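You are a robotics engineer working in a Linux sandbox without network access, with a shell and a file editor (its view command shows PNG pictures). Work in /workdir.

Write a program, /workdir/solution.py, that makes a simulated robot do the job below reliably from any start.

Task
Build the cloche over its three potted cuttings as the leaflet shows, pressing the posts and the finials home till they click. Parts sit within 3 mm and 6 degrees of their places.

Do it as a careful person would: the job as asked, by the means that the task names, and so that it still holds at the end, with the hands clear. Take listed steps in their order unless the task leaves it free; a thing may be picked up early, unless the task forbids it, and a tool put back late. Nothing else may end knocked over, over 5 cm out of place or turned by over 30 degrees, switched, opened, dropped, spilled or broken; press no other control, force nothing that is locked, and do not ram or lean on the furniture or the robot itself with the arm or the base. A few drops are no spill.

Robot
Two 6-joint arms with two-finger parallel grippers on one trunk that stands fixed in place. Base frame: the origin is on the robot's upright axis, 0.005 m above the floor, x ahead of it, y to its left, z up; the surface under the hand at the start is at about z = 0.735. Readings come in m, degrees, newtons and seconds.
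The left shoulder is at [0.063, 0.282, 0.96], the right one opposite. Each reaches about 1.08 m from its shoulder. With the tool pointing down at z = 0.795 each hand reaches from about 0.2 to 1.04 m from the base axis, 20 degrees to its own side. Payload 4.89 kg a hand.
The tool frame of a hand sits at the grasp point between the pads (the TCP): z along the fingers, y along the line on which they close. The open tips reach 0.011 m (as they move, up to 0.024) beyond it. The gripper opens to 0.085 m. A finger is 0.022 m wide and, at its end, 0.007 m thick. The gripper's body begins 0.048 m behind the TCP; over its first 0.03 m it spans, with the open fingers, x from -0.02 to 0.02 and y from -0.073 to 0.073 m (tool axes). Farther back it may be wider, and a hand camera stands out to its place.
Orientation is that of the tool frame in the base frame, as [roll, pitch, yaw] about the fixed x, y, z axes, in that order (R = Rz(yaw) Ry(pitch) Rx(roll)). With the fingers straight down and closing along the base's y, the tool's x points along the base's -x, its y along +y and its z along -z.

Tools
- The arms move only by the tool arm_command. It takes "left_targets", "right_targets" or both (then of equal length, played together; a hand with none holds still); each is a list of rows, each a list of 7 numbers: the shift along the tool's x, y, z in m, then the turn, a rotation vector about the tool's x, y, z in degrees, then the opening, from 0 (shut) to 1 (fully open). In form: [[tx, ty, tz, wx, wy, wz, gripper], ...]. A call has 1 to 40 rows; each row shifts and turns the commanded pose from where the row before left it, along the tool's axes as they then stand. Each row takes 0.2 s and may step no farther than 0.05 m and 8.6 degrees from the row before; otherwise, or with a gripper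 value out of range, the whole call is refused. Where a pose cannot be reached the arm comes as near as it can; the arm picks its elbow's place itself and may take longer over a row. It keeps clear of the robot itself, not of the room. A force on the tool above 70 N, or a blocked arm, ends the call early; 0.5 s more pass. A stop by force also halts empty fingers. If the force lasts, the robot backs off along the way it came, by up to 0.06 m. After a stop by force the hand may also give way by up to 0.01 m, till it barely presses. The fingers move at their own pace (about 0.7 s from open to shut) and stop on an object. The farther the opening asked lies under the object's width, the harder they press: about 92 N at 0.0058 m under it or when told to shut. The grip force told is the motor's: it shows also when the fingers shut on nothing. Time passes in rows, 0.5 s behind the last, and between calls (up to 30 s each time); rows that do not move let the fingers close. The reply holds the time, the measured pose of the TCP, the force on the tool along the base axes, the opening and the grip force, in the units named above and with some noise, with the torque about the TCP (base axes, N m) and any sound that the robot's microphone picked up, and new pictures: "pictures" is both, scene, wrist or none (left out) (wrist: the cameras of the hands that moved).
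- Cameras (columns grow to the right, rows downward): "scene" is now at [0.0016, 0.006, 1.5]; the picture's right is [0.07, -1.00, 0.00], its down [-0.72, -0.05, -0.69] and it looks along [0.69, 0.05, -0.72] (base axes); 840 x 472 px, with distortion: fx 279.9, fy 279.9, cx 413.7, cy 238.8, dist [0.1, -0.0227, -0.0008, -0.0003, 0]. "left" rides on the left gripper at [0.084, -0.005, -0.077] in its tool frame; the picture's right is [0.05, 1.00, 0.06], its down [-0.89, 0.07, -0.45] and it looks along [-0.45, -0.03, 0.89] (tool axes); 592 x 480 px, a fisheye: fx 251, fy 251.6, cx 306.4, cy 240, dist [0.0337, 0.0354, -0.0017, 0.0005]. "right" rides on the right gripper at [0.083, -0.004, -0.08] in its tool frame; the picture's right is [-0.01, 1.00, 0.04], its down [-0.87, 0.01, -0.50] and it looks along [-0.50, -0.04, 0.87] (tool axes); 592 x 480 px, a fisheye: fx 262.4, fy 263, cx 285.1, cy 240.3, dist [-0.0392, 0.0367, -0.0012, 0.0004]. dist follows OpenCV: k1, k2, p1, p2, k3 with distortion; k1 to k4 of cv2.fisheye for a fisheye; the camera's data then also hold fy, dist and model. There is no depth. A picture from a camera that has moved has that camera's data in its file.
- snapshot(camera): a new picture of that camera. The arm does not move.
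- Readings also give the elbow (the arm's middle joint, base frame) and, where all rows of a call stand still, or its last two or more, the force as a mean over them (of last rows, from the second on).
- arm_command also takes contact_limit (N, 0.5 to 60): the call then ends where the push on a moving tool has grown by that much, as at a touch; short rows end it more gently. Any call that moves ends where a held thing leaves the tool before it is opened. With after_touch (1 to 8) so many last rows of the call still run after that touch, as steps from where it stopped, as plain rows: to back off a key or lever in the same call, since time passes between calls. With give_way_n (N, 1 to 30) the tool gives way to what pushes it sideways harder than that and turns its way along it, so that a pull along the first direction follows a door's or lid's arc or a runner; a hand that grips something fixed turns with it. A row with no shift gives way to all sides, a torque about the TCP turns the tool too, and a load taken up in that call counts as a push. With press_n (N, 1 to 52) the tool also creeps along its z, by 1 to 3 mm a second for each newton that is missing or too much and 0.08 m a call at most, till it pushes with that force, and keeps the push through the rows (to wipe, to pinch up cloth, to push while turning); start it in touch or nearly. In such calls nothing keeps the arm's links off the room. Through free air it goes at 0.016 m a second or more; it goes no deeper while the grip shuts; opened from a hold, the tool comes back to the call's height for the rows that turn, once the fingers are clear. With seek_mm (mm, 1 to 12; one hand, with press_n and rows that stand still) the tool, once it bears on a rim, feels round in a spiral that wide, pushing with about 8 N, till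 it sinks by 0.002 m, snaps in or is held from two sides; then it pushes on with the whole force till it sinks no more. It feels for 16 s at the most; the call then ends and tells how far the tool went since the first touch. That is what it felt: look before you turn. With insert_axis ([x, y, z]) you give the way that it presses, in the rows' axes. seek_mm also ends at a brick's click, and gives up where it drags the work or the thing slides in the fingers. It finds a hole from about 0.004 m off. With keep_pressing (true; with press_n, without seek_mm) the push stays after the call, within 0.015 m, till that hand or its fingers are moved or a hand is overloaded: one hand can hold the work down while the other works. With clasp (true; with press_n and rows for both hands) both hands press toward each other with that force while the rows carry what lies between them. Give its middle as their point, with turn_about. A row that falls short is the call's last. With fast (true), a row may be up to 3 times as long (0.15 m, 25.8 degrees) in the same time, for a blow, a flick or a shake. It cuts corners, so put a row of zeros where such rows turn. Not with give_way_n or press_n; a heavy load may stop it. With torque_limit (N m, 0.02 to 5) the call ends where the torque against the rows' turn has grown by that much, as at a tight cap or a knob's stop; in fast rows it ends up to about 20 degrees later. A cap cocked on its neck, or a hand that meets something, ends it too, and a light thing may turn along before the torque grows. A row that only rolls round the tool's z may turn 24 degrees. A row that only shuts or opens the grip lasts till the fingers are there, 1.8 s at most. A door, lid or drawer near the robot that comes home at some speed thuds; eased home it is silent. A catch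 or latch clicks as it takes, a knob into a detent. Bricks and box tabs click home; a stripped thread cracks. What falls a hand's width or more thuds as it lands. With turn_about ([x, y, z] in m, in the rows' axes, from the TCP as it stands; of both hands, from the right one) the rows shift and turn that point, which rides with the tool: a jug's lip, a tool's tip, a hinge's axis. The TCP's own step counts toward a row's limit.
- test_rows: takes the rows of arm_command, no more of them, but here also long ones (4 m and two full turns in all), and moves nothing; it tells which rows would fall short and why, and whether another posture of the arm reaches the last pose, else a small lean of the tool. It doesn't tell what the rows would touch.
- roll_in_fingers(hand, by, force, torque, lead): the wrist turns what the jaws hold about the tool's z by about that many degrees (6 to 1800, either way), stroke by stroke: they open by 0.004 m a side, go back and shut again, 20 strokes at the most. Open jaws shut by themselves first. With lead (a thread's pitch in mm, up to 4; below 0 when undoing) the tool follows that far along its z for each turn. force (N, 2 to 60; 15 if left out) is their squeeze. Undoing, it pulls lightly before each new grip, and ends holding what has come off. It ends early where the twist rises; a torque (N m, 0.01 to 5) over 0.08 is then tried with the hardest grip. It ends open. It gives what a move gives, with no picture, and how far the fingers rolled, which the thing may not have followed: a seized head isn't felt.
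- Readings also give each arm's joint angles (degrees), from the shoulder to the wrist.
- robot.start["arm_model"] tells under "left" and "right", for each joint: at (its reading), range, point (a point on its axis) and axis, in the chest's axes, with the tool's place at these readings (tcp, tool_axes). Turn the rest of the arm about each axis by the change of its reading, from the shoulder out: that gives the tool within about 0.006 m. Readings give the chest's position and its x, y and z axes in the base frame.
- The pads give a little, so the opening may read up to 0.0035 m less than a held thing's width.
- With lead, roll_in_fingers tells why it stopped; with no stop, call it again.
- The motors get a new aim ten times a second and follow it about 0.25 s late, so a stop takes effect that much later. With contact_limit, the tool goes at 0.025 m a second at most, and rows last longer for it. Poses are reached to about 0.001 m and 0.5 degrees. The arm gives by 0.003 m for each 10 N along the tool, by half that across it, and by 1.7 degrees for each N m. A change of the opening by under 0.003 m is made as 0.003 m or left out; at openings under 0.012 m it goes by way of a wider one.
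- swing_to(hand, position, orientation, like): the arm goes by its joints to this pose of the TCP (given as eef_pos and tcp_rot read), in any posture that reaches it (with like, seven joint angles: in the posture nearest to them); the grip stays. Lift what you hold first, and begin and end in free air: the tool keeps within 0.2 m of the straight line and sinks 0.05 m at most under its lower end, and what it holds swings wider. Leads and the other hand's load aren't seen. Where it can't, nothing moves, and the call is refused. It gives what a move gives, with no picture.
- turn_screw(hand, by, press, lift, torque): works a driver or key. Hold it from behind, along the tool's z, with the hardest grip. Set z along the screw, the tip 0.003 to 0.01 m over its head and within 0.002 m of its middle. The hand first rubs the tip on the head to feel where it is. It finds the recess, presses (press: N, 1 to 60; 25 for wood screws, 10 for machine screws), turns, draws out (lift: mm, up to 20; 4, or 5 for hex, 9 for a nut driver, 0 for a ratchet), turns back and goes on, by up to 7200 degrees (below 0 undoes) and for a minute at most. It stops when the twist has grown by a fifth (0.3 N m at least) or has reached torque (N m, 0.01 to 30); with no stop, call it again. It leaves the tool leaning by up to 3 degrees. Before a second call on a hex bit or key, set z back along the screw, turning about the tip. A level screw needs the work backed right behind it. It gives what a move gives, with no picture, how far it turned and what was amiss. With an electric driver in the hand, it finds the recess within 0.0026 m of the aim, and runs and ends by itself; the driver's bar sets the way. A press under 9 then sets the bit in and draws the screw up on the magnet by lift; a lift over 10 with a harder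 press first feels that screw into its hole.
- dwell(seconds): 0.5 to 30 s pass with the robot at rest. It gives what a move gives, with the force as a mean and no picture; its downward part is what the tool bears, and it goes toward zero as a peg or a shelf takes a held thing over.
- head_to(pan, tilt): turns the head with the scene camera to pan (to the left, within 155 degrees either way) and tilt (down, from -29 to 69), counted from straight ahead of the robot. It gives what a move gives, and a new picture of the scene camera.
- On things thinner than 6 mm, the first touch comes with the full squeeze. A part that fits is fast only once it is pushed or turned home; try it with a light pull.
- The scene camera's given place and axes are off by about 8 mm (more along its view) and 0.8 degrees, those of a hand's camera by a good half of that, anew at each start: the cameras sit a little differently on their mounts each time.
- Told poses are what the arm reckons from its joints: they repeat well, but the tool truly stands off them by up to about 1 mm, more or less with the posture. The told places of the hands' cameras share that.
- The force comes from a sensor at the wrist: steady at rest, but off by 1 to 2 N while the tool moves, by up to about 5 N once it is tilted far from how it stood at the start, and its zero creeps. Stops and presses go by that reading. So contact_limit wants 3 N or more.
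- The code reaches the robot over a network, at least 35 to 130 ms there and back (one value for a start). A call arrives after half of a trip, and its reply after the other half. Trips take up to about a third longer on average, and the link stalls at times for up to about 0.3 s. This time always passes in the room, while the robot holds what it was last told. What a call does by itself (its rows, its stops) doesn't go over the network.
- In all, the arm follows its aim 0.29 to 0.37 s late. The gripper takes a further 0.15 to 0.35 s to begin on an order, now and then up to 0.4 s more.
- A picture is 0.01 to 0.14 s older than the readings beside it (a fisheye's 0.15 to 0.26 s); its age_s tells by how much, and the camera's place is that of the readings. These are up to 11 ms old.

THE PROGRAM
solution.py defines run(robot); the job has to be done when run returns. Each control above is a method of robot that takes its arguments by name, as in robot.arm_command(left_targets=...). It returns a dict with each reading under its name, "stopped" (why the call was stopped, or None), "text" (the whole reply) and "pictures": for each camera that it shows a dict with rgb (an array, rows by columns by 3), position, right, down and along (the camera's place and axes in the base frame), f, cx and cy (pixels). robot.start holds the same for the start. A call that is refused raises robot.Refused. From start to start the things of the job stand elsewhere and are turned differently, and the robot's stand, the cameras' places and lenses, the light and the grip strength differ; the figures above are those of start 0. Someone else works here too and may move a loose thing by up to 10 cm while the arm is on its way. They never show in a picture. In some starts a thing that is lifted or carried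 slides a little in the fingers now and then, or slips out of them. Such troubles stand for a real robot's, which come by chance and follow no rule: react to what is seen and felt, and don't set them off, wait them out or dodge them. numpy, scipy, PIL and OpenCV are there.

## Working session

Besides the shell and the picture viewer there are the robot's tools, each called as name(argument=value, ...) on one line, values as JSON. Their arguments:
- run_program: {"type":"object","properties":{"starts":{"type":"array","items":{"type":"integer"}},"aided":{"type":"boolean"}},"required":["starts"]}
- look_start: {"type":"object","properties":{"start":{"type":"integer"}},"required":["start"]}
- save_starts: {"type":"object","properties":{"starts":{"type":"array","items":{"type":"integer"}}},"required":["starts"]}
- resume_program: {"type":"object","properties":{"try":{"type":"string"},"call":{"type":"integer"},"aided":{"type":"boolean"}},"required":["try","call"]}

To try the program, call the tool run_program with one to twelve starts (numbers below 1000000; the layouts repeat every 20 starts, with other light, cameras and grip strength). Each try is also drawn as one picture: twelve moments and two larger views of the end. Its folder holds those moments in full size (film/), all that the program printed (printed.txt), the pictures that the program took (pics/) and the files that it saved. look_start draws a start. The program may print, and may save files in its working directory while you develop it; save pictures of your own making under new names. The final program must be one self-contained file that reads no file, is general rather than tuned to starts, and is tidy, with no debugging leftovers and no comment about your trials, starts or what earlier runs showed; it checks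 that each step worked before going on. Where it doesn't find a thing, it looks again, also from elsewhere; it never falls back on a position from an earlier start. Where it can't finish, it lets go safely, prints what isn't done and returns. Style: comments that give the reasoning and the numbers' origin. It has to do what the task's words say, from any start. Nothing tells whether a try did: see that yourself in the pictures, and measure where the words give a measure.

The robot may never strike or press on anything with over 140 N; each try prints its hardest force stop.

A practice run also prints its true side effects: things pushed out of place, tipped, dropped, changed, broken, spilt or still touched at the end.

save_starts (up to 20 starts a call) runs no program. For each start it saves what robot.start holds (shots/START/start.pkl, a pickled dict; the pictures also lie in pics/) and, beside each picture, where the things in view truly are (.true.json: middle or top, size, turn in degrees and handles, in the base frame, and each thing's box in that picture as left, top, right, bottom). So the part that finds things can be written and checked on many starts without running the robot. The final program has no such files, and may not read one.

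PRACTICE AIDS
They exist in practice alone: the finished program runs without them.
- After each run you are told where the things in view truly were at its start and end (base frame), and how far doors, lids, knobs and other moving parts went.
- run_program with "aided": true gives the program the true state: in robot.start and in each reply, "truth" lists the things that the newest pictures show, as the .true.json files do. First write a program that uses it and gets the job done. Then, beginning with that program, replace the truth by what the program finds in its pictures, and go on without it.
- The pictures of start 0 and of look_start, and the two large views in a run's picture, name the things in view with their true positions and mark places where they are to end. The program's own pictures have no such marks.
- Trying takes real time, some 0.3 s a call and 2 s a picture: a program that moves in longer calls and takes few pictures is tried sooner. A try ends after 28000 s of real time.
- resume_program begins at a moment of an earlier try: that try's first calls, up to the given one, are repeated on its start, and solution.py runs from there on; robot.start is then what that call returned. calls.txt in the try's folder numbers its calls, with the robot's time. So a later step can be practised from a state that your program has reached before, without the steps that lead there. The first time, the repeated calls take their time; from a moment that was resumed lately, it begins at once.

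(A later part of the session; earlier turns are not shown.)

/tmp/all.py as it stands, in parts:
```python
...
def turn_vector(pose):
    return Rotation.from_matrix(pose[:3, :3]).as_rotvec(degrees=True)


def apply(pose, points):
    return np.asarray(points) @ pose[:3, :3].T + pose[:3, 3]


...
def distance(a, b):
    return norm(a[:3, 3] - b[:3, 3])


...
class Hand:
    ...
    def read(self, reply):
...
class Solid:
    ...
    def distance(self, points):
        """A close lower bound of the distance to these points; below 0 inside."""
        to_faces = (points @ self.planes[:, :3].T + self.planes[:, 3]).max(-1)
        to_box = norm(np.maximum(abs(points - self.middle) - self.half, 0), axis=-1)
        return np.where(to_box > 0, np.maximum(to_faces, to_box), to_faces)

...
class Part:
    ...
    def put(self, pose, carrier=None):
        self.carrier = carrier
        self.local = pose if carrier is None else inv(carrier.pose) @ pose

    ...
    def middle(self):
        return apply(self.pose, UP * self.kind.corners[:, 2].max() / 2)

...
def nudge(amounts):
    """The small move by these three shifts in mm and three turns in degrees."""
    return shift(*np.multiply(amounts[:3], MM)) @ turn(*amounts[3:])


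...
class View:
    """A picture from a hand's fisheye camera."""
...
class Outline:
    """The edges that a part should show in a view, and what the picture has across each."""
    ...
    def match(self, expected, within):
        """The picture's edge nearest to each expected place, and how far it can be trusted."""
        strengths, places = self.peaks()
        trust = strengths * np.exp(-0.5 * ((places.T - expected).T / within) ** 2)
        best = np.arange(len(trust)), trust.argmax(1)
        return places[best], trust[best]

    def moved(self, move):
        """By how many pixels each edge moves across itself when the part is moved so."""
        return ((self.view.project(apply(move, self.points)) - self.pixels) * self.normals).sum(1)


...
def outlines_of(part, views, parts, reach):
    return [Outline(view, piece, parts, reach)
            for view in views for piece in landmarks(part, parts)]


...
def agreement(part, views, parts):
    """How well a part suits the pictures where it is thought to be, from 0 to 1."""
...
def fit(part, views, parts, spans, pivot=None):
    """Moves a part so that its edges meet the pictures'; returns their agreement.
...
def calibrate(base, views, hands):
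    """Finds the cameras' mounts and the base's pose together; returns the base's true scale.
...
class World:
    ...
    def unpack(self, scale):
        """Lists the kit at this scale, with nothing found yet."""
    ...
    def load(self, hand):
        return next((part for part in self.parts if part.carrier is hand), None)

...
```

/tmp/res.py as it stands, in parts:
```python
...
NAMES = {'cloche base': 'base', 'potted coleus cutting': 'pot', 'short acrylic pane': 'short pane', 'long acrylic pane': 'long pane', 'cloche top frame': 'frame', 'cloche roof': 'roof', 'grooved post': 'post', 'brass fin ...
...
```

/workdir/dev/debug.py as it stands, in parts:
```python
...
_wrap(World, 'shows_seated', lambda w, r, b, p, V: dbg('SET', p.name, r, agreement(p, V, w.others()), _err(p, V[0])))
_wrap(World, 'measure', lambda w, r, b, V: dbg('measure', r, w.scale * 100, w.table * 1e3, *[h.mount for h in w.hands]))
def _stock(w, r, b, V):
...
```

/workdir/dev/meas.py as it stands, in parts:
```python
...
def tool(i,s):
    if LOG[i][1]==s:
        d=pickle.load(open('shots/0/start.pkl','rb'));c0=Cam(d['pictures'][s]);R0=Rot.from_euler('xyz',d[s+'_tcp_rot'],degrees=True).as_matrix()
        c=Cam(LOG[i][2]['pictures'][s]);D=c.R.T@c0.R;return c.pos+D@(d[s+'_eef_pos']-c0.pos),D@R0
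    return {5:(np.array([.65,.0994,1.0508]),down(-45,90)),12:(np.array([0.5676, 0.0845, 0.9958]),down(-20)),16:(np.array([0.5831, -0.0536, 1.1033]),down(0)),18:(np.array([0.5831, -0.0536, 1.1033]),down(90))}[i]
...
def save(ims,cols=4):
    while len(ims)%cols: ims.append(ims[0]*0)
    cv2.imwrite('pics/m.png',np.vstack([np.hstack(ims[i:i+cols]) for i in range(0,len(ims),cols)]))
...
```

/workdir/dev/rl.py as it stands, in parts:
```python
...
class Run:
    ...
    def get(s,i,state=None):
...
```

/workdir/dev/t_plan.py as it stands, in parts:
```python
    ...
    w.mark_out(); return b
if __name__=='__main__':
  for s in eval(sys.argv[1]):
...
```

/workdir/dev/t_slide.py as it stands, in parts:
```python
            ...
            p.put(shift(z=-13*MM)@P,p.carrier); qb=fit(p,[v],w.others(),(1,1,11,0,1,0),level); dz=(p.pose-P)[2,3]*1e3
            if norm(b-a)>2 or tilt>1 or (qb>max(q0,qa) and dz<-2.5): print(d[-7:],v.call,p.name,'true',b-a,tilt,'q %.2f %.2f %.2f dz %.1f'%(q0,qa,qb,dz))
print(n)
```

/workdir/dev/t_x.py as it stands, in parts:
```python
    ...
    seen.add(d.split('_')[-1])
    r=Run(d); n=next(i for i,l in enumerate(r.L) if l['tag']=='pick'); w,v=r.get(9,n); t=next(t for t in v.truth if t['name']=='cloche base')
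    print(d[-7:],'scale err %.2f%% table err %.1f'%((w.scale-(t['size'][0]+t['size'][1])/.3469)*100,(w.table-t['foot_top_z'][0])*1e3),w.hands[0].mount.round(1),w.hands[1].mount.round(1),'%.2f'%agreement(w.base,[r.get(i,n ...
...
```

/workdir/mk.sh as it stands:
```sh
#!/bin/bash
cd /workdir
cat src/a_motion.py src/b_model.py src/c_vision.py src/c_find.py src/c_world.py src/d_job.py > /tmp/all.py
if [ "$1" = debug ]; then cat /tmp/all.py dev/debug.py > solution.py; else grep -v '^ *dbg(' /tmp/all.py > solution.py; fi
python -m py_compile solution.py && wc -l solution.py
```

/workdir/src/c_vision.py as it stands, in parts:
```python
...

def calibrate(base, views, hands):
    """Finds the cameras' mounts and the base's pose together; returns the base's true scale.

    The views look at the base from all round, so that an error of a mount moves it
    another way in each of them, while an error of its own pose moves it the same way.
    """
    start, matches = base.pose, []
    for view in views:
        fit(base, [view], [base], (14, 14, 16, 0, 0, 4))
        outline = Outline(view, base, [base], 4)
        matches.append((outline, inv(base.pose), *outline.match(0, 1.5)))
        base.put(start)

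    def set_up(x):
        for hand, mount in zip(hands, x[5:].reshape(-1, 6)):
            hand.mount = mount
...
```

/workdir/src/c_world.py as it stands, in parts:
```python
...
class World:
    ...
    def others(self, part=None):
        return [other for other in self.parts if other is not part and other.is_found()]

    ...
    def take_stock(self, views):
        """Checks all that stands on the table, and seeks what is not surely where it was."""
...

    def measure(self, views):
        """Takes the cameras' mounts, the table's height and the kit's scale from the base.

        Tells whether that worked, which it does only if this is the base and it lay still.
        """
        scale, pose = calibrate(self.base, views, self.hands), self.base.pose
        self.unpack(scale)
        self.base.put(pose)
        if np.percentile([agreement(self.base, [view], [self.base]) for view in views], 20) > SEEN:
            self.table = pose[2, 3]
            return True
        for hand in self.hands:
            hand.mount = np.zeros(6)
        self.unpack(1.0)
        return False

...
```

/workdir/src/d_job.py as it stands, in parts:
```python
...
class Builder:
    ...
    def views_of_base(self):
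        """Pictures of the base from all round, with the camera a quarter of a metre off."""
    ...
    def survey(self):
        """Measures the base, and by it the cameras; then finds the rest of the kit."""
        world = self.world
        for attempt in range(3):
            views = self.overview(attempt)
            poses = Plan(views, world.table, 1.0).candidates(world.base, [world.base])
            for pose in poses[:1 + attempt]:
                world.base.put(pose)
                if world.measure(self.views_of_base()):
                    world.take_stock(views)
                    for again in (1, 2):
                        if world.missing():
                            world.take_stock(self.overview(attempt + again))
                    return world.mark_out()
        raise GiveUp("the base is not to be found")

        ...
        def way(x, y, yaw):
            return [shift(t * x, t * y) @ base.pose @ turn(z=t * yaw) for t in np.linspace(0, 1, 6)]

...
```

```bash
cd /workdir && ./mk.sh debug && cat > dev/t_lens.py <<'EOF'
from rl import *
def project(self, points):
    L=self.hand.lens
    seen = apply(inv(self.pose), points)
    aside = norm(seen[..., :2], axis=-1, keepdims=True) + 1e-12
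    angle = np.arctan2(aside, seen[..., 2:])
    spread = angle * (np.polyval(self.distortion, angle ** 2)+L[1]/100*angle**2)
    return self.centre +L[2:4]+ self.focal*(1+L[0]/100) * seen[..., :2] / aside * spread
View.project=project
def calib(base, views, hands, lensprior):
    start, matches = base.pose, []
    for view in views:
        fit(base, [view], [base], (14, 14, 16, 0, 0, 4))
        outline = Outline(view, base, [base], 4)
        matches.append((outline, inv(base.pose), *outline.match(0, 1.5)))
        base.put(start)
    def set_up(x):
        for hand, mount in zip(hands, x[5:].reshape(-1, 10)):
            hand.mount = mount[:6]; hand.lens=mount[6:]
        base.put(start @ nudge([*x[:3], 0, 0, x[3]]))
        return base.pose @ np.diag([*[1 + x[4] / 100] * 3, 1])
    def misses(x):
        scaled = set_up(x)
        return np.concatenate([(outline.moved(scaled @ back) - places) * np.sqrt(trust)
                               for outline, back, places, trust in matches]
                              + [x[5:] / np.tile([4, 4, 4, 0.5, 0.5, 0.5,*lensprior], len(hands))])
    x = np.zeros(5 + 10 * len(hands))
    for within in (1.5, 0.8, 0.6, 0.6):
        x = least_squares(misses, x, loss="soft_l1", f_scale=0.4).x
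        scaled, back = set_up(x), inv(base.pose)
        matches = [(outline, back, *outline.match(outline.moved(scaled @ back), within))
                   for outline in outlines_of(base, views, [base], 10)]
    return 1 + x[4] / 100
for d in sys.argv[1:]:
    r=Run(d)
    for lp in ([1e-3]*4,[3,3,5,5]):
        w=r.get(8)[0]; V=[r.get(i,8)[1] for i in range(8,20)]
        for v in V: v.hand=w.hands[v.hand.side=='right']
        for h in w.hands: h.lens=np.zeros(4)
        s=calib(w.base,V,w.hands,lp); p=w.base.pose; w.unpack(s); w.base.put(p)
        T=[t for t in V[0].truth if t['name']=='cloche base'][0]
        e=(T['centre']-w.base.middle())*1e3
        print(d,'scale %.2f true %.2f'%(100*s,100*max(T['size'])/0.202),e,np.array([agreement(w.base,[v],[w.base]) for v in V]),*[h.lens for h in w.hands],flush=True)
EOF
export OMP_NUM_THREADS=1; cd dev; (python t_lens.py 023_start32 023_start25 021_start66 > /tmp/a.txt &  python t_lens.py 019_start57 023_start22 021_start61 > /tmp/b.txt; wait); cat /tmp/a.txt /tmp/b.txt
```

```text
1719 solution.py
023_start32 scale 97.75 true 97.03 [-0.65  0.48  0.18] [0.7  0.4  0.58 0.61 0.76 0.7  0.77 0.62 0.82 0.73 0.78 0.76] [ 0. -0. -0.  0.] [-0. -0. -0.  0.]
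023_start32 scale 97.74 true 97.03 [-0.66  0.48  0.19] [0.7  0.4  0.59 0.62 0.76 0.7  0.78 0.63 0.82 0.74 0.78 0.76] [ 0.51 -0.21 -0.7   3.66] [-0.03 -0.34 -0.45 -0.55]
023_start25 scale 101.63 true 102.48 [1.36 1.02 1.37] [0.69 0.67 0.83 0.72 0.75 0.76 0.76 0.73 0.75 0.6  0.73 0.69] [ 0. -0. -0. -0.] [ 0.  0.  0. -0.]
023_start25 scale 101.60 true 102.48 [1.39 1.03 1.47] [0.71 0.65 0.83 0.72 0.74 0.76 0.77 0.74 0.77 0.61 0.74 0.71] [ 0.99 -0.85 -0.2   0.19] [1.12 0.51 0.63 1.24]
021_start66 scale 98.66 true 97.52 [-0.63  0.13 -0.12] [0.79 0.71 0.77 0.83 0.78 0.79 0.78 0.71 0.77 0.7  0.78 0.75] [0. 0. 0. 0.] [ 0. -0.  0.  0.]
021_start66 scale 98.60 true 97.52 [-0.63  0.11  0.01] [0.8  0.7  0.78 0.84 0.77 0.78 0.78 0.72 0.76 0.71 0.78 0.75] [ 0.98 -0.04  0.29  2.14] [ 0.95 -0.4   0.91  3.1 ]
019_start57 scale 97.62 true 98.51 [-0.38  0.55  0.96] [0.75 0.52 0.73 0.65 0.76 0.74 0.6  0.43 0.73 0.71 0.74 0.61] [0. 0. 0. 0.] [ 0. -0. -0.  0.]
019_start57 scale 97.69 true 98.51 [-0.39  0.52  1.08] [0.76 0.56 0.74 0.66 0.75 0.74 0.61 0.42 0.73 0.71 0.72 0.63] [0.77 1.01 2.27 4.12] [ 1.25 -0.4  -0.36  6.26]
023_start22 scale 101.22 true 101.98 [0.02 1.05 0.7 ] [0.71 0.64 0.75 0.71 0.74 0.67 0.73 0.69 0.8  0.67 0.75 0.74] [ 0. -0. -0.  0.] [ 0.  0.  0. -0.]
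023_start22 scale 101.28 true 101.98 [0.02 1.04 0.86] [0.71 0.65 0.75 0.7  0.74 0.68 0.74 0.7  0.8  0.7  0.75 0.73] [ 1.79 -0.46 -2.61  4.98] [ 1.7  -0.21  0.59 -1.4 ]
021_start61 scale 97.63 true 97.03 [ 0.15 -0.29  0.45] [0.81 0.64 0.77 0.81 0.8  0.79 0.74 0.74 0.82 0.63 0.8  0.79] [-0. -0.  0.  0.] [ 0. -0.  0.  0.]
021_start61 scale 97.61 true 97.03 [ 0.14 -0.3   0.4 ] [0.82 0.59 0.77 0.82 0.79 0.75 0.75 0.75 0.82 0.64 0.8  0.8 ] [ 0.15 -0.28  0.94 -0.7 ] [ 0.85 -0.29 -0.45  2.67]
```

```bash
cd /workdir/dev && export OMP_NUM_THREADS=1 && cat > t_sizes.py <<'EOF'
from rl import *
np.set_printoptions(precision=1)
for d in sys.argv[1:]:
    r=Run(d); T=sum((l['truth'] for l in r.L[:8]),[]); seen={}
    for t in T: seen.setdefault(t['name'],t)
    print(d,'scale %.2f'%(100*r.L[21]['scale']),*[f"{NAMES[n]} {np.array(t['size'])*1e3}" for n,t in sorted(seen.items()) if n in NAMES and NAMES[n] in('base','frame','long pane','short pane','post')], 'yaw',seen['cloche base']['yaw'])
EOF
python t_sizes.py 023_start32 023_start25 021_start66 019_start57 023_start22 021_start61 021_start62 021_start64 021_start68 019_start40; python - <<'EOF'
import pickle
L=pickle.load(open('/workdir/runs/023_start32/log.pkl','rb'))
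print([t for t in L[8]['truth'] if 'base' in t['name']])
EOF
```

```text
023_start32 scale 97.75 base [196. 140.  24.] frame [187. 131.  13.] post [ 18.  18. 127.] long pane [157.   4. 100.] short pane [102.   4. 100.] yaw -107.0
023_start25 scale 101.63 base [207. 149.  25.] frame [197. 139.  14.] post [ 20.  20. 135.] long pane [166.   4. 106.] short pane [107.   4. 106.] yaw 4.0
021_start66 scale 98.66 base [197. 141.  24.] frame [188. 132.  13.] post [ 19.  19. 128.] long pane [158.   4. 101.] short pane [102.   4. 101.] yaw -75.0
019_start57 scale 97.62 base [199. 143.  24.] frame [189. 133.  13.] post [ 19.  19. 129.] long pane [159.   4. 101.] short pane [103.   4. 101.] yaw -81.0
023_start22 scale 101.22 base [206. 147.  25.] frame [196. 138.  14.] post [ 19.  19. 134.] long pane [165.   4. 105.] short pane [107.   4. 105.] yaw -70.0
021_start61 scale 97.63 base [196. 141.  24.] frame [187. 131.  13.] post [ 19.  19. 128.] long pane [157.   4. 100.] short pane [102.   4. 100.] yaw -74.0
021_start62 scale 101.29 base [206. 147.  25.] frame [196. 138.  14.] post [ 19.  19. 134.] long pane [165.   4. 105.] short pane [107.   4. 105.] yaw -70.0
021_start64 scale 99.37 base [201. 144.  25.] frame [192. 135.  13.] post [ 19.  19. 131.] long pane [161.   4. 102.] short pane [104.   4. 102.] yaw 10.0
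021_start68 scale 100.84 base [205. 147.  25.] frame [196. 138.  14.] post [ 19.  19. 134.] long pane [165.   4. 105.] short pane [107.   4. 105.] yaw -95.0
019_start40 scale 98.08 base [198. 142.  24.] frame [189. 133.  13.] post [ 19.  19. 129.] long pane [159.   4. 101.] short pane [103.   4. 101.] yaw -74.0
[{'name': 'cloche base', 'centre': [0.618, 0.07, 0.756], 'size': [0.196, 0.14, 0.024], 'yaw': -107.0, 'tilt': 0, 'foot_top_z': [0.744, 0.768]}]
```

```bash
cd /workdir/dev && export OMP_NUM_THREADS=1 && cat > t_cal2.py <<'EOF'
from rl import *
np.set_printoptions(precision=1)
def truescale(r):
    T=sum((l['truth'] for l in r.L[:8]),[]); seen={}
    for t in T: seen.setdefault(NAMES.get(t['name']),t['size'])
    num=seen['base'][0]+seen['base'][1]+seen['frame'][0]+seen['frame'][1]+seen['post'][2]+seen['long pane'][0]+seen['short pane'][0]+seen['short pane'][2]
    return num*1e3/(202+144.9+192.6+135.4+131.5+162.1+104.8+103.1)
if __name__=='__main__':
  for d in sys.argv[1:]:
    r=Run(d); ts=truescale(r); out=[]
    for ids in (range(8,20),range(0,20)):
        w=r.get(8)[0]; V=[r.get(i,8)[1] for i in ids]
        V=[v for v in V if norm((v.pose-w.base.pose)[:2,3])<0.3]
        for v in V: v.hand=w.hands[v.hand.side=='right']
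        s=calibrate(w.base,V,w.hands); p=w.base.pose; w.unpack(s); w.base.put(p)
        T=[t for t in V[-1].truth if t['name']=='cloche base'][0]
        e=(T['centre']-w.base.middle())*1e3
        out+=[len(V),'%+.2f'%(100*(s-ts)),e]
    print(d,*out,flush=True)
EOF
(python t_cal2.py 023_start32 023_start25 021_start66 021_start62 021_start64 021_start68 > /tmp/a.txt &  python t_cal2.py 019_start57 023_start22 021_start61 019_start40 019_start55 019_start56 > /tmp/b.txt; wait); cat /tmp/a.txt /tmp/b.txt
```

```text
023_start32 12 +0.85 [-0.7  0.5  0.2] 16 +0.43 [-0.6  0.6  0.3]
023_start25 12 -0.89 [1.4 1.  1.4] 18 -0.12 [1.1 1.  1.1]
021_start66 12 +1.16 [-0.6  0.1 -0.1] 16 +0.46 [-0.5  0.1  0.3]
021_start62 12 -0.55 [0.3 1.1 1.3] 17 +0.01 [0.1 1.2 1. ]
021_start64 12 -0.08 [-0.2 -0.2  0.1] 14 -0.03 [-0.3 -0.1  0.1]
021_start68 12 -0.91 [0.9 0.7 1.1] 17 -0.20 [0.8 0.7 0.8]
019_start57 12 -0.65 [-0.4  0.6  1. ] 17 +0.03 [-0.5  0.4  0.9]
023_start22 12 -0.61 [0.  1.  0.7] 17 -0.17 [-0.1  1.3  0.5]
021_start61 12 +0.55 [ 0.1 -0.3  0.4] 16 +0.20 [ 0.2 -0.4  0.7]
019_start40 12 -0.02 [ 0.4 -0.3  0.5] 17 -0.02 [ 0.4 -0.3  0.5]
019_start55 12 +0.09 [-0.9  0.6  1.2] 14 +0.09 [-1.   0.6  1.1]
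019_start56 12 +0.23 [0.2 0.2 1. ] 16 +0.20 [0.2 0.2 1. ]
```

```bash
cd /workdir/dev && export OMP_NUM_THREADS=1 && cat > t_cal3.py <<'EOF'
from rl import *
np.set_printoptions(precision=2)
for d in sys.argv[1:]:
    r=Run(d)
    w=r.get(8)[0]; A=[r.get(i,8)[1] for i in range(20)]
    for v in A: v.hand=w.hands[v.hand.side=='right']
    V=[v for v in A if norm((v.pose-w.base.pose)[:2,3])<0.3]
    s=calibrate(w.base,V,w.hands); p=w.base.pose; w.unpack(s); w.base.put(p)
    print(d,[h.mount for h in w.hands])
    for i,v in enumerate(A):
        a=agreement(w.base,[v],[w.base]); b=fit(w.base,[v],[w.base],(5,5,0,0,0,2))
        print(i,v.hand.side,'%.2f %.2f'%(a,b),(w.base.pose-p)[:2,3]*1e3,turn_vector(inv(p)@w.base.pose)[2].round(2),'age',r.L[i]['pic'].get('age_s'),v.tool[:3,3]); w.base.put(p)
EOF
(python t_cal3.py 023_start32 > /tmp/a.txt &  python t_cal3.py 019_start57 > /tmp/b.txt; wait); cat /tmp/a.txt /tmp/b.txt
```

```text
023_start32 [array([ 2.95,  1.64, -5.85, -0.18,  0.06,  0.05]), array([ 0.17,  0.28, -6.84,  0.06, -0.2 ,  0.6 ])]
0 left 0.59 0.83 [ 1.17 -1.42] 0.09 age 0.187 [0.58 0.36 1.04]
1 left 0.55 0.82 [ 0.92 -1.4 ] -0.03 age 0.192 [0.84 0.34 1.04]
2 left 0.84 0.85 [-0.18 -0.09] 0.03 age 0.197 [0.79 0.07 1.04]
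3 left 0.82 0.82 [-0.08  0.2 ] 0.0 age 0.198 [0.58 0.06 1.04]
4 right 0.57 0.79 [0.34 2.84] 0.1 age 0.232 [ 0.58 -0.36  1.04]
5 right 0.66 0.78 [-1.48 -0.18] 0.25 age 0.257 [ 0.84 -0.34  1.04]
6 right 0.77 0.78 [-0.04 -0.22] 0.05 age 0.249 [ 0.79 -0.07  1.04]
7 right 0.73 0.78 [-0.19  0.25] 0.39 age 0.244 [ 0.58 -0.06  1.04]
8 right 0.68 0.72 [ 0.44 -0.09] -0.06 age 0.256 [0.57 0.02 0.93]
9 right 0.41 0.77 [ 1.79 -0.83] 0.13 age 0.242 [0.57 0.11 0.95]
10 right 0.55 0.74 [ 0.47 -0.92] -0.03 age 0.245 [0.69 0.05 0.93]
11 right 0.62 0.78 [ 0.89 -0.29] 0.09 age 0.234 [0.61 0.14 0.93]
12 right 0.74 0.77 [0.25 0.06] -0.07 age 0.249 [0.66 0.01 0.95]
13 right 0.62 0.76 [ 0.7  -0.46] 0.03 age 0.231 [0.59 0.   0.95]
14 left 0.76 0.83 [-0.33  0.45] 0.03 age 0.177 [0.56 0.11 0.93]
15 left 0.71 0.82 [-0.56  0.39] 0.07 age 0.186 [0.57 0.02 0.95]
16 left 0.80 0.83 [-0.33 -0.01] -0.05 age 0.18 [0.68 0.1  0.93]
17 left 0.74 0.75 [-0.04  0.11] -0.1 age 0.202 [ 0.62 -0.    0.93]
18 left 0.71 0.79 [-0.4   0.36] -0.08 age 0.174 [0.65 0.13 0.95]
19 left 0.69 0.80 [-0.67  0.26] 0.0 age 0.179 [0.58 0.13 0.95]
019_start57 [array([-6.31, -2.85,  1.07,  0.09,  0.29, -0.4 ]), array([ 5.52, -1.33, 12.96, -0.42, -0.03, -0.11])]
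0 left 0.79 0.85 [-0.13  0.89] 0.13 age 0.239 [0.58 0.36 1.04]
1 left 0.86 0.87 [-0.01  0.19] 0.15 age 0.256 [0.84 0.34 1.04]
2 left 0.78 0.80 [ 0.2  -0.29] 0.1 age 0.249 [0.79 0.07 1.04]
3 left 0.85 0.87 [-0.1  -0.36] 0.07 age 0.239 [0.58 0.06 1.04]
4 right 0.48 0.85 [2.68 1.65] -0.3 age 0.194 [ 0.58 -0.36  1.04]
5 right 0.59 0.81 [0.89 1.66] -0.02 age 0.221 [ 0.84 -0.34  1.04]
6 right 0.81 0.81 [-0.07  0.02] -0.08 age 0.222 [ 0.79 -0.07  1.04]
7 right 0.85 0.86 [ 0.1  -0.17] -0.11 age 0.2 [ 0.58 -0.06  1.04]
8 right 0.74 0.81 [-0.23  0.47] -0.05 age 0.201 [0.64 0.   0.93]
9 right 0.58 0.77 [-0.74  0.58] -0.14 age 0.214 [0.65 0.09 0.95]
10 right 0.68 0.74 [-0.02  0.68] -0.12 age 0.216 [ 0.74 -0.    0.93]
11 right 0.65 0.74 [-0.62  0.37] -0.18 age 0.204 [0.67 0.09 0.93]
12 right 0.74 0.80 [-0.42  0.24] -0.01 age 0.221 [ 0.73 -0.02  0.95]
13 right 0.69 0.80 [-0.64  0.16] -0.11 age 0.224 [ 0.67 -0.02  0.95]
14 left 0.53 0.79 [ 1.3  -0.45] 0.01 age 0.244 [0.64 0.08 0.93]
15 left 0.47 0.75 [ 0.93 -0.88] 0.1 age 0.254 [ 0.66 -0.01  0.95]
16 left 0.74 0.78 [0.32 0.29] -0.03 age 0.246 [0.76 0.08 0.93]
17 left 0.72 0.74 [ 0.07 -0.08] 0.17 age 0.234 [ 0.7  -0.02  0.94]
18 left 0.69 0.76 [ 0.31 -0.44] 0.06 age 0.237 [0.73 0.11 0.95]
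19 left 0.53 0.76 [ 0.69 -0.99] 0.04 age 0.24 [0.66 0.1  0.95]
```

```bash
cd /workdir/dev && export OMP_NUM_THREADS=1 && sed -e 's/for i in range(8,20)/for i in range(20)/' -e 's/for lp in .*/for lp in ([1e-3]*4,[3,1e-3,1e-3,1e-3],[3,3,5,5]):/' -e 's/V\[0\].truth/V[8].truth/' t_lens.py > t_lens2.py; (python t_lens2.py 023_start32 023_start25 021_start66 > /tmp/a.txt &  python t_lens2.py 019_start57 023_start22 021_start61 > /tmp/b.txt; wait); cat /tmp/a.txt /tmp/b.txt
```

```text
023_start32 scale 97.11 true 97.03 [-0.63  0.59  0.46] [0.81 0.78 0.81 0.8  0.74 0.72 0.78 0.71 0.68 0.42 0.54 0.63 0.72 0.58 0.76 0.72 0.77 0.74 0.69 0.68] [-0. -0. -0.  0.] [ 0.  0. -0. -0.]
023_start32 scale 97.10 true 97.03 [-0.63  0.58  0.53] [0.81 0.78 0.82 0.8  0.75 0.72 0.78 0.71 0.68 0.42 0.54 0.62 0.72 0.59 0.77 0.72 0.77 0.74 0.7  0.69] [-0.03 -0.   -0.    0.  ] [ 0.4 -0.  -0.  -0. ]
023_start32 scale 97.13 true 97.03 [-0.66  0.59  0.56] [0.83 0.81 0.85 0.8  0.75 0.75 0.77 0.72 0.69 0.42 0.55 0.63 0.73 0.61 0.77 0.68 0.78 0.75 0.71 0.69] [ 0.66 -0.5  -0.61  3.26] [ 0.85 -0.35 -0.53 -0.53]
023_start25 scale 102.40 true 102.48 [1.12 1.03 1.09] [0.87 0.82 0.83 0.83 0.8  0.71 0.87 0.79 0.69 0.72 0.78 0.72 0.78 0.71 0.76 0.73 0.7  0.64 0.66 0.54] [-0. -0. -0.  0.] [-0. -0.  0.  0.]
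023_start25 scale 102.39 true 102.48 [1.13 1.06 1.02] [0.87 0.83 0.82 0.83 0.8  0.75 0.88 0.8  0.68 0.74 0.77 0.72 0.76 0.71 0.76 0.73 0.72 0.64 0.67 0.56] [-0.3 -0.  -0.  -0. ] [-0.57 -0.    0.   -0.  ]
023_start25 scale 102.43 true 102.48 [1.12 1.04 1.04] [0.89 0.86 0.81 0.85 0.81 0.79 0.87 0.8  0.69 0.74 0.78 0.71 0.76 0.71 0.75 0.74 0.72 0.64 0.67 0.57] [ 0.1  -0.49 -1.87  0.85] [ 0.11 -0.34  1.19 -0.05]
021_start66 scale 97.70 true 97.52 [-0.45  0.11  0.48] [0.56 0.9  0.81 0.85 0.87 0.56 0.72 0.85 0.79 0.74 0.75 0.82 0.71 0.75 0.77 0.72 0.71 0.72 0.79 0.7 ] [ 0. -0.  0.  0.] [ 0. -0. -0.  0.]
021_start66 scale 97.72 true 97.52 [-0.45  0.12  0.52] [0.56 0.9  0.82 0.85 0.86 0.54 0.73 0.86 0.79 0.74 0.75 0.82 0.72 0.75 0.77 0.72 0.7  0.72 0.79 0.71] [ 0.23 -0.    0.    0.  ] [ 0.25 -0.   -0.    0.  ]
021_start66 scale 97.63 true 97.52 [-0.51  0.14  0.56] [0.8  0.87 0.86 0.85 0.86 0.76 0.79 0.87 0.79 0.73 0.77 0.83 0.72 0.74 0.77 0.71 0.7  0.73 0.79 0.71] [ 0.54 -0.59  5.7   3.53] [ 1.39 -0.58  1.41  6.03]
019_start57 scale 98.23 true 98.51 [-0.43  0.44  0.9 ] [0.86 0.87 0.77 0.82 0.8  0.8  0.78 0.84 0.71 0.56 0.65 0.63 0.75 0.68 0.55 0.48 0.72 0.73 0.69 0.52] [-0. -0.  0.  0.] [ 0. -0. -0.  0.]
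019_start57 scale 98.22 true 98.51 [-0.4   0.37  0.85] [0.86 0.86 0.78 0.86 0.8  0.8  0.78 0.85 0.73 0.59 0.67 0.63 0.76 0.69 0.54 0.47 0.73 0.71 0.67 0.5 ] [-0.72  0.    0.   -0.  ] [ 0.23 -0.   -0.    0.  ]
019_start57 scale 98.16 true 98.51 [-0.47  0.4   0.84] [0.87 0.87 0.78 0.85 0.85 0.77 0.83 0.85 0.75 0.58 0.71 0.65 0.73 0.69 0.54 0.49 0.74 0.72 0.7  0.56] [-0.96  0.24  0.77 -0.44] [ 1.25 -0.37 -1.83  6.76]
023_start22 scale 101.66 true 101.98 [-0.08  1.27  0.51] [0.89 0.85 0.84 0.88 0.84 0.86 0.83 0.88 0.69 0.69 0.66 0.69 0.77 0.6  0.72 0.74 0.73 0.7  0.68 0.66] [-0. -0. -0.  0.] [ 0. -0.  0. -0.]
023_start22 scale 101.64 true 101.98 [-0.07  1.26  0.48] [0.89 0.85 0.84 0.88 0.85 0.86 0.84 0.88 0.7  0.68 0.65 0.69 0.77 0.61 0.73 0.74 0.74 0.69 0.69 0.67] [-0.34 -0.   -0.    0.  ] [ 0.12 -0.    0.   -0.  ]
023_start22 scale 101.68 true 101.98 [-0.09  1.23  0.49] [0.89 0.86 0.85 0.89 0.85 0.87 0.83 0.88 0.7  0.68 0.66 0.69 0.77 0.61 0.73 0.74 0.73 0.72 0.7  0.68] [ 0.18 -0.4  -2.46  1.55] [ 0.38 -0.16  0.23 -0.44]
021_start61 scale 97.14 true 97.03 [ 0.19 -0.37  0.83] [0.84 0.79 0.89 0.84 0.85 0.87 0.81 0.87 0.8  0.67 0.75 0.82 0.76 0.77 0.73 0.74 0.79 0.65 0.8  0.78] [-0. -0. -0.  0.] [0. 0. 0. 0.]
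021_start61 scale 97.13 true 97.03 [ 0.2  -0.38  0.84] [0.85 0.8  0.89 0.84 0.85 0.88 0.81 0.87 0.8  0.67 0.75 0.83 0.76 0.76 0.73 0.75 0.8  0.64 0.8  0.78] [-0.2  0.  -0.   0. ] [ 0.27 -0.    0.    0.  ]
021_start61 scale 97.14 true 97.03 [ 0.2  -0.38  0.82] [0.85 0.8  0.89 0.84 0.85 0.87 0.81 0.88 0.8  0.66 0.75 0.83 0.76 0.76 0.73 0.75 0.8  0.64 0.8  0.78] [-0.23  0.04 -0.5   0.22] [0.3  0.05 1.55 1.09]
```

```bash
cd /workdir && python - <<'EOF'
import re
p='src/c_vision.py'; s=open(p).read()
s=s.replace('''def calibrate(base, views, hands):
    """Finds the cameras' mounts and the base's pose together; returns the base's true scale.

    The views look at the base from all round, so that an error of a mount moves it
    another way in each of them, while an error of its own pose moves it the same way.
    """
    start, matches = base.pose, []
    for view in views:''','''def calibrate(base, close_views, far_views, hands):
    """Finds the cameras' mounts and the base's pose together; returns the base's true scale.

    The close views look at the base from all round, so that an error of a mount moves it
    another way in each of them, while an error of its own pose moves it the same way.
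    The far views then tell a larger base from a nearer camera.
    """
    start, matches = base.pose, []
    for view in close_views:''')
s=s.replace('''    for within in (1.5, 0.8, 0.6, 0.6):
        x = least''','''    for within in (2.0, 1.2, 0.8, 0.6, 0.6):
        x = least''')
s=s.replace("outlines_of(base, views, [base], 10)]","outlines_of(base, close_views + far_views, [base], 10)]")
open(p,'w').write(s)
p='src/c_world.py'; s=open(p).read()
s=s.replace("def measure(self, views):","def measure(self, views, overview):").replace("calibrate(self.base, views, self.hands)","calibrate(self.base, views, overview, self.hands)")
open(p,'w').write(s)
p='src/d_job.py'; s=open(p).read()
s=s.replace("world.measure(self.views_of_base())","world.measure(self.views_of_base(), views)")
open(p,'w').write(s)
p='dev/debug.py'; s=open(p).read()
s=s.replace("'measure', lambda w, r, b, V:","'measure', lambda w, r, b, V, O:")
open(p,'w').write(s)
EOF
./mk.sh debug; cd dev; cat > t_survey.py <<'EOF'
from rl import *
from t_cal2 import truescale
import os
np.set_printoptions(precision=1)
def surveyed(d):
    r=Run(d); w=r.get(8)[0]; A=[r.get(i,8)[1] for i in range(20)]
    for v in A: v.hand=w.hands[v.hand.side=='right']
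    f='/tmp/cal_%s.pkl'%d
    if os.path.exists(f):
        ok,s,p,ms=pickle.load(open(f,'rb')); w.unpack(s); w.base.put(p); w.table=p[2,3]
        for h,m in zip(w.hands,ms): h.mount=m
    else:
        ok=w.measure(A[8:],A[:8]); pickle.dump((ok,w.scale,w.base.pose,[h.mount for h in w.hands]),open(f,'wb'))
    return r,w,A,ok
if __name__=='__main__':
  for d in sys.argv[1:]:
    r,w,A,ok=surveyed(d); V=A[:8]
    q=np.percentile([agreement(w.base,[v],[w.base]) for v in A[8:]],20)
    t0=time.time(); w.take_stock(V); T=sum((v.truth for v in V),[]); o=[]; worst=0
    for p in w.parts:
        C=[t for t in T if NAMES.get(t['name'])==p.name]
        if C: worst=max(worst,min(norm(t['centre']-p.middle()) for t in C)*1e3)
        if p.carrier is None: o.append('%s %.2f'%(p.name[:3],agreement(p,sorted(V,key=lambda v:distance(v.tool,p.pose))[:4],w.others())))
    print(d,ok,'%.2f %+.2f'%(q,100*(w.scale-truescale(r))),*o,'worst %.1f'%worst,flush=True)
EOF
export OMP_NUM_THREADS=1; R=$(ls ../runs | grep -E '^(017|019|021|023|015)'); echo $R | wc -w; echo $R | xargs -n 18 -P 2 python t_survey.py 2>&1 | sort
```

```text
1720 solution.py
36
Still running in the background as job /tmp/bash_jobs.1000/3e0f8ecb4c13 (pid 7754).
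```

```bash
cat /tmp/bash_jobs.1000/3e0f8ecb4c13/stdout
```

```text
1720 solution.py
36
015_start22 True 0.64 -0.11 bas 0.85 pos 0.74 pan 0.73 fra 0.81 roo 0.68 pot 0.77 pot 0.69 pot 0.71 fin 0.74 fin 0.65 worst 1.6
015_start23 True 0.75 -0.07 bas 0.85 pos 0.66 pan 0.68 fra 0.84 roo 0.70 pot 0.70 pot 0.75 pot 0.79 fin 0.73 fin 0.77 worst 2.0
015_start24 True 0.78 -0.20 bas 0.83 pos 0.64 pan 0.59 fra 0.86 roo 0.64 pot 0.77 pot 0.74 pot 0.69 fin 0.79 fin 0.78 worst 1.5
015_start25 True 0.67 -0.09 bas 0.83 pos 0.64 pan 0.60 fra 0.81 roo 0.67 pot 0.76 pot 0.75 pot 0.75 fin 0.60 fin 0.63 worst 2.6
015_start26 True 0.71 +0.06 bas 0.85 pos 0.71 pan 0.71 fra 0.83 roo 0.70 pot 0.79 pot 0.79 pot 0.74 fin 0.78 fin 0.80 worst 1.2
015_start27 True 0.70 +0.24 bas 0.83 pos 0.66 pan 0.58 fra 0.82 roo 0.76 pot 0.75 pot 0.75 pot 0.66 fin 0.78 fin 0.74 worst 2.8
015_start28 True 0.67 -0.08 bas 0.83 pos 0.67 pan 0.67 fra 0.81 roo 0.66 pot 0.79 pot 0.84 pot 0.85 fin 0.85 fin 0.81 worst 1.2
015_start30 True 0.75 -0.03 bas 0.85 pos 0.58 pan 0.53 fra 0.77 roo 0.59 pot 0.70 pot 0.65 pot 0.78 fin 0.64 fin 0.66 worst 1.1
017_start14 True 0.76 -0.09 bas 0.81 pos 0.62 pan 0.52 fra 0.83 roo 0.64 pot 0.70 pot 0.78 pot 0.79 fin 0.75 fin 0.67 worst 1.8
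017_start22 True 0.67 -0.01 bas 0.85 pos 0.72 pan 0.72 fra 0.84 roo 0.71 pot 0.76 pot 0.67 pot 0.68 fin 0.62 fin 0.69 worst 2.0
017_start25 True 0.65 -0.26 bas 0.84 pos 0.70 pan 0.61 fra 0.81 roo 0.65 pot 0.76 pot 0.77 pot 0.75 fin 0.60 fin 0.65 worst 2.4
017_start27 True 0.71 +0.10 bas 0.82 pos 0.66 pan 0.56 fra 0.83 roo 0.76 pot 0.70 pot 0.74 pot 0.66 fin 0.77 fin 0.78 worst 2.3
017_start32 True 0.60 +0.04 bas 0.80 pos 0.62 pan 0.58 fra 0.80 roo 0.58 pot 0.67 pot 0.69 pot 0.78 fin 0.66 fin 0.68 worst 2.3
017_start39 True 0.72 -0.07 bas 0.86 pos 0.67 pan 0.64 fra 0.84 roo 0.69 pot 0.82 pot 0.85 pot 0.79 fin 0.72 fin 0.65 worst 1.5
019_start23 True 0.70 -0.04 bas 0.86 pos 0.67 pan 0.68 fra 0.85 roo 0.71 pot 0.68 pot 0.75 pot 0.81 fin 0.76 fin 0.77 worst 1.9
019_start40 True 0.69 -0.08 bas 0.84 pos 0.70 pan 0.71 fra 0.80 roo 0.66 pot 0.70 pot 0.80 pot 0.81 fin 0.76 fin 0.78 worst 1.7
019_start51 True 0.73 -0.19 bas 0.78 pos 0.65 pan 0.64 fra 0.78 roo 0.56 pot 0.68 pot 0.71 pot 0.69 fin 0.74 fin 0.77 worst 1.4
019_start53 True 0.75 -0.00 bas 0.84 pos 0.59 pan 0.65 fra 0.84 roo 0.57 pot 0.63 pot 0.73 pot 0.70 fin 0.79 fin 0.78 worst 2.3
019_start55 True 0.76 -0.04 bas 0.87 pos 0.73 pan 0.57 fra 0.83 roo 0.73 pot 0.77 pot 0.83 pot 0.78 fin 0.63 fin 0.63 worst 1.7
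019_start56 True 0.74 +0.11 bas 0.84 pos 0.59 pan 0.51 fra 0.75 roo 0.63 pot 0.73 pot 0.75 pot 0.80 fin 0.70 fin 0.75 worst 1.8
019_start57 True 0.55 -0.04 bas 0.83 pos 0.70 pan 0.66 fra 0.76 roo 0.67 pot 0.76 pot 0.76 pot 0.79 fin 0.79 fin 0.77 worst 2.1
019_start58 True 0.74 -0.00 bas 0.81 pos 0.70 pan 0.67 fra 0.79 roo 0.67 pot 0.69 pot 0.71 pot 0.75 fin 0.68 fin 0.53 worst 12.1
021_start23 True 0.75 -0.01 bas 0.86 pos 0.67 pan 0.69 fra 0.83 roo 0.71 pot 0.67 pot 0.78 pot 0.78 fin 0.74 fin 0.78 worst 2.2
021_start51 True 0.76 -0.22 bas 0.79 pos 0.65 pan 0.64 fra 0.77 roo 0.56 pot 0.69 pot 0.72 pot 0.67 fin 0.78 fin 0.78 worst 1.4
021_start53 True 0.75 +0.11 bas 0.83 pos 0.55 pan 0.66 fra 0.81 roo 0.57 pot 0.64 pot 0.74 pot 0.67 fin 0.79 fin 0.78 worst 2.0
021_start61 True 0.73 +0.07 bas 0.86 pos 0.64 pan 0.65 fra 0.82 roo 0.68 pot 0.68 pot 0.79 pot 0.80 fin 0.70 fin 0.78 worst 1.9
021_start62 True 0.73 -0.07 bas 0.86 pos 0.77 pan 0.73 fra 0.81 roo 0.71 pot 0.73 pot 0.72 pot 0.70 fin 0.75 fin 0.74 worst 2.3
021_start64 True 0.77 -0.06 bas 0.82 pos 0.61 pan 0.54 fra 0.81 roo 0.67 pot 0.69 pot 0.69 pot 0.69 fin 0.54 fin 0.56 worst 1.9
021_start66 True 0.71 +0.20 bas 0.83 pos 0.64 pan 0.68 fra 0.76 roo 0.67 pot 0.77 pot 0.62 pot 0.77 fin 0.72 fin 0.74 worst 1.7
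021_start68 True 0.73 -0.28 bas 0.81 pos 0.56 pan 0.56 fra 0.79 roo 0.68 pot 0.75 pot 0.70 pot 0.76 fin 0.76 fin 0.73 worst 1.7
023_start14 True 0.76 -0.13 bas 0.82 pos 0.62 pan 0.51 fra 0.86 roo 0.65 pot 0.71 pot 0.75 pot 0.77 fin 0.70 fin 0.71 worst 1.9
023_start22 True 0.67 -0.18 bas 0.87 pos 0.73 pan 0.71 fra 0.84 roo 0.71 pot 0.75 pot 0.70 pot 0.69 fin 0.74 fin 0.62 worst 1.9
023_start25 True 0.66 -0.12 bas 0.84 pos 0.69 pan 0.63 fra 0.83 roo 0.62 pot 0.75 pot 0.74 pot 0.76 fin 0.64 fin 0.66 worst 2.3
023_start27 True 0.74 +0.10 bas 0.83 pos 0.67 pan 0.61 fra 0.84 roo 0.76 pot 0.73 pot 0.73 pot 0.67 fin 0.77 fin 0.74 worst 2.3
023_start32 True 0.59 +0.20 bas 0.80 pos 0.62 pan 0.58 fra 0.73 roo 0.59 pot 0.70 pot 0.63 pot 0.73 fin 0.64 fin 0.65 worst 2.5
023_start51 True 0.75 -0.22 bas 0.78 pos 0.65 pan 0.65 fra 0.80 roo 0.55 pot 0.70 pot 0.72 pot 0.64 fin 0.79 fin 0.76 worst 1.5
```

```bash
cd /workdir && ls runs/022_start100/pics | tr '\n' ' ' | sed 's/[0-9]*_[a-z]*.json//g' | cut -c1-1500; cat runs/022_start100/printed.txt; sed -n 190,202p runs/022_start100/calls.txt | cut -c1-150; cat dev/drop.py; sed -n '/def overlay/,/def loadcal/p' dev/vis.py
```

```text
 000_left.png  000_right.png  000_scene.png  004_left.png  006_left.png  009_left.png  011_left.png  015_right.png  018_right.png  020_right.png  023_right.png  025_right.png  028_right.png  030_right.png  033_right.png  035_right.png  038_right.png  042_left.png  045_left.png  047_left.png  050_left.png  052_left.png  055_left.png  058_left.png  063_left.png  067_left.png  080_left.png  084_right.png  089_right.png  093_right.png  104_right.png  108_left.png  113_left.png  116_left.png  127_left.png  130_left.png  134_left.png  138_left.png  155_left.png  157_left.png  162_left.png  165_left.png  179_left.png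  182_left.png  186_left.png  189_left.png  198_left.png  213_left.png  215_left.png  220_left.png  228_left.png  230_left.png  232_left.png  235_left.png  238_right.png  240_right.png  242_right.png  244_right.png  250_left.png  252_left.png  254_left.png  256_left.png  260_right.png  262_right.png  264_right.png  266_right.png  272_left.png  274_left.png  276_left.png  278_left.png  281_right.png  283_right.png  286_right.png  288_right.png  294_left.png  296_left.png  298_left.png  300_left.png  303_right.png  305_right.png  307_right.png  310_right.png  316_left.png  318_left.png  320_left.png  322_left.png  325_right.png  327_right.png  329_right.png  331_right.png 
Setback: the left arm was stopped: stopped in row 4 (left hand): the held thing left the tool; the commanded pose is now the measured one.
Setback: the post is not to be seen.
Setback: the post is not to be seen.
Setback: the post is not to be seen.
Setback: the post is not to be seen.
Setback: the post is not to be seen.
Giving up: the post is not to be seen.
Not built in: post, short pane, short pane, long pane, long pane, frame, roof, finial, finial.
190 360.1 s arm_command
191 361.6 s arm_command
192 363.3 s arm_command
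193 364.6 s arm_command
194 367.3 s arm_command
195 367.4 s snapshot
196 369.9 s arm_command
197 370.0 s snapshot
198 372.8 s arm_command
199 372.9 s snapshot
200 375.2 s arm_command
201 375.3 s snapshot
202 379.2 s arm_command

def _drops(b):
    b.survey(); w = b.world; rng = np.random.default_rng(int(w.base.pose[0, 3] * 1e5))
    for name in ('pot', 'post', 'post', rng.choice(['short pane', 'long pane'])):
        try:
            parts = [p for p in w.loose() if p.name == name]
            part = min(parts, key=lambda p: b.plan_seat(p)[0])
            hand, goal = b.pick(part, b.plan_seat)
            h = rng.uniform(0.02, 0.13); b.go(hand, hand.drawn_in(shift(z=h) @ hand.aim))
            hand.set_opening(part.kind.width + 0.006); part.put(NOWHERE); dbg('DROP', name, h)
        except Setback: pass
    V = b.overview(0) + b.overview(1); T = {}
    for v in V:
        for t in v.truth: T[t['name'], tuple(np.round(t['centre'], 2))] = t
    for t in T.values():
        if t['tilt'] > 1 and 'finial' not in t['name']: dbg('FALLEN', t['name'], t['centre'], 'h %.0f' % ((t['centre'][2] - w.table) * 1e3), 'tilt', t['tilt'], 'yaw', t['yaw'])
Builder.build = _drops
def overlay(v,show,parts,k=3,size=None,margin=12):
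    O=[Outline(v,p,parts,4) for p in show]; O=[o for o in O if len(o.points)]
    if not O: return np.zeros((size or 10,size or 10,3),np.uint8)
    px=np.vstack([o.pixels for o in O]); lo=px.min(0)-margin; hi=px.max(0)+margin
    if size: k=size/(hi-lo).max(); c=(lo+hi)/2; lo=c-size/k/2; wh=(size,size)
    else: wh=tuple(((hi-lo)*k).astype(int))
    im=cv2.warpAffine(v.rgb,np.array([[k,0,-lo[0]*k],[0,k,-lo[1]*k]]),wh,flags=cv2.INTER_CUBIC); im=(im*min(2,230/np.percentile(im,97))).clip(0,255).astype(np.uint8)
    for o in O:
        pl,tr=o.match(np.zeros(len(o.points)),.7)
        for p,t in zip(o.pixels,tr): cv2.circle(im,tuple(np.rint((p-lo)*k*16).astype(int)),22,(0,255,0) if t>.4 else (255,0,0),-1,cv2.LINE_AA,4)
    return im
def sheet(ims,cols,out='/tmp/m.png'):
    h=max(i.shape[0] for i in ims); w=max(i.shape[1] for i in ims); S=np.zeros((h*((len(ims)+cols-1)//cols),w*cols,3),np.uint8)
    for i,m in enumerate(ims): S[i//cols*h:i//cols*h+m.shape[0],i%cols*w:i%cols*w+m.shape[1]]=m
    Image.fromarray(S).save(out)
def loadcal(s,tags=None):
```

```bash
cd /workdir && python - <<'EOF'
from PIL import Image
import numpy as np
ims=[np.array(Image.open(f'runs/022_start100/pics/{n}_left.png').convert('RGB')) for n in (228,230,232,235)]
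Image.fromarray(np.vstack([np.hstack(ims[:2]),np.hstack(ims[2:])])).save('/tmp/m.png')
EOF
```

```text
(no output)
```

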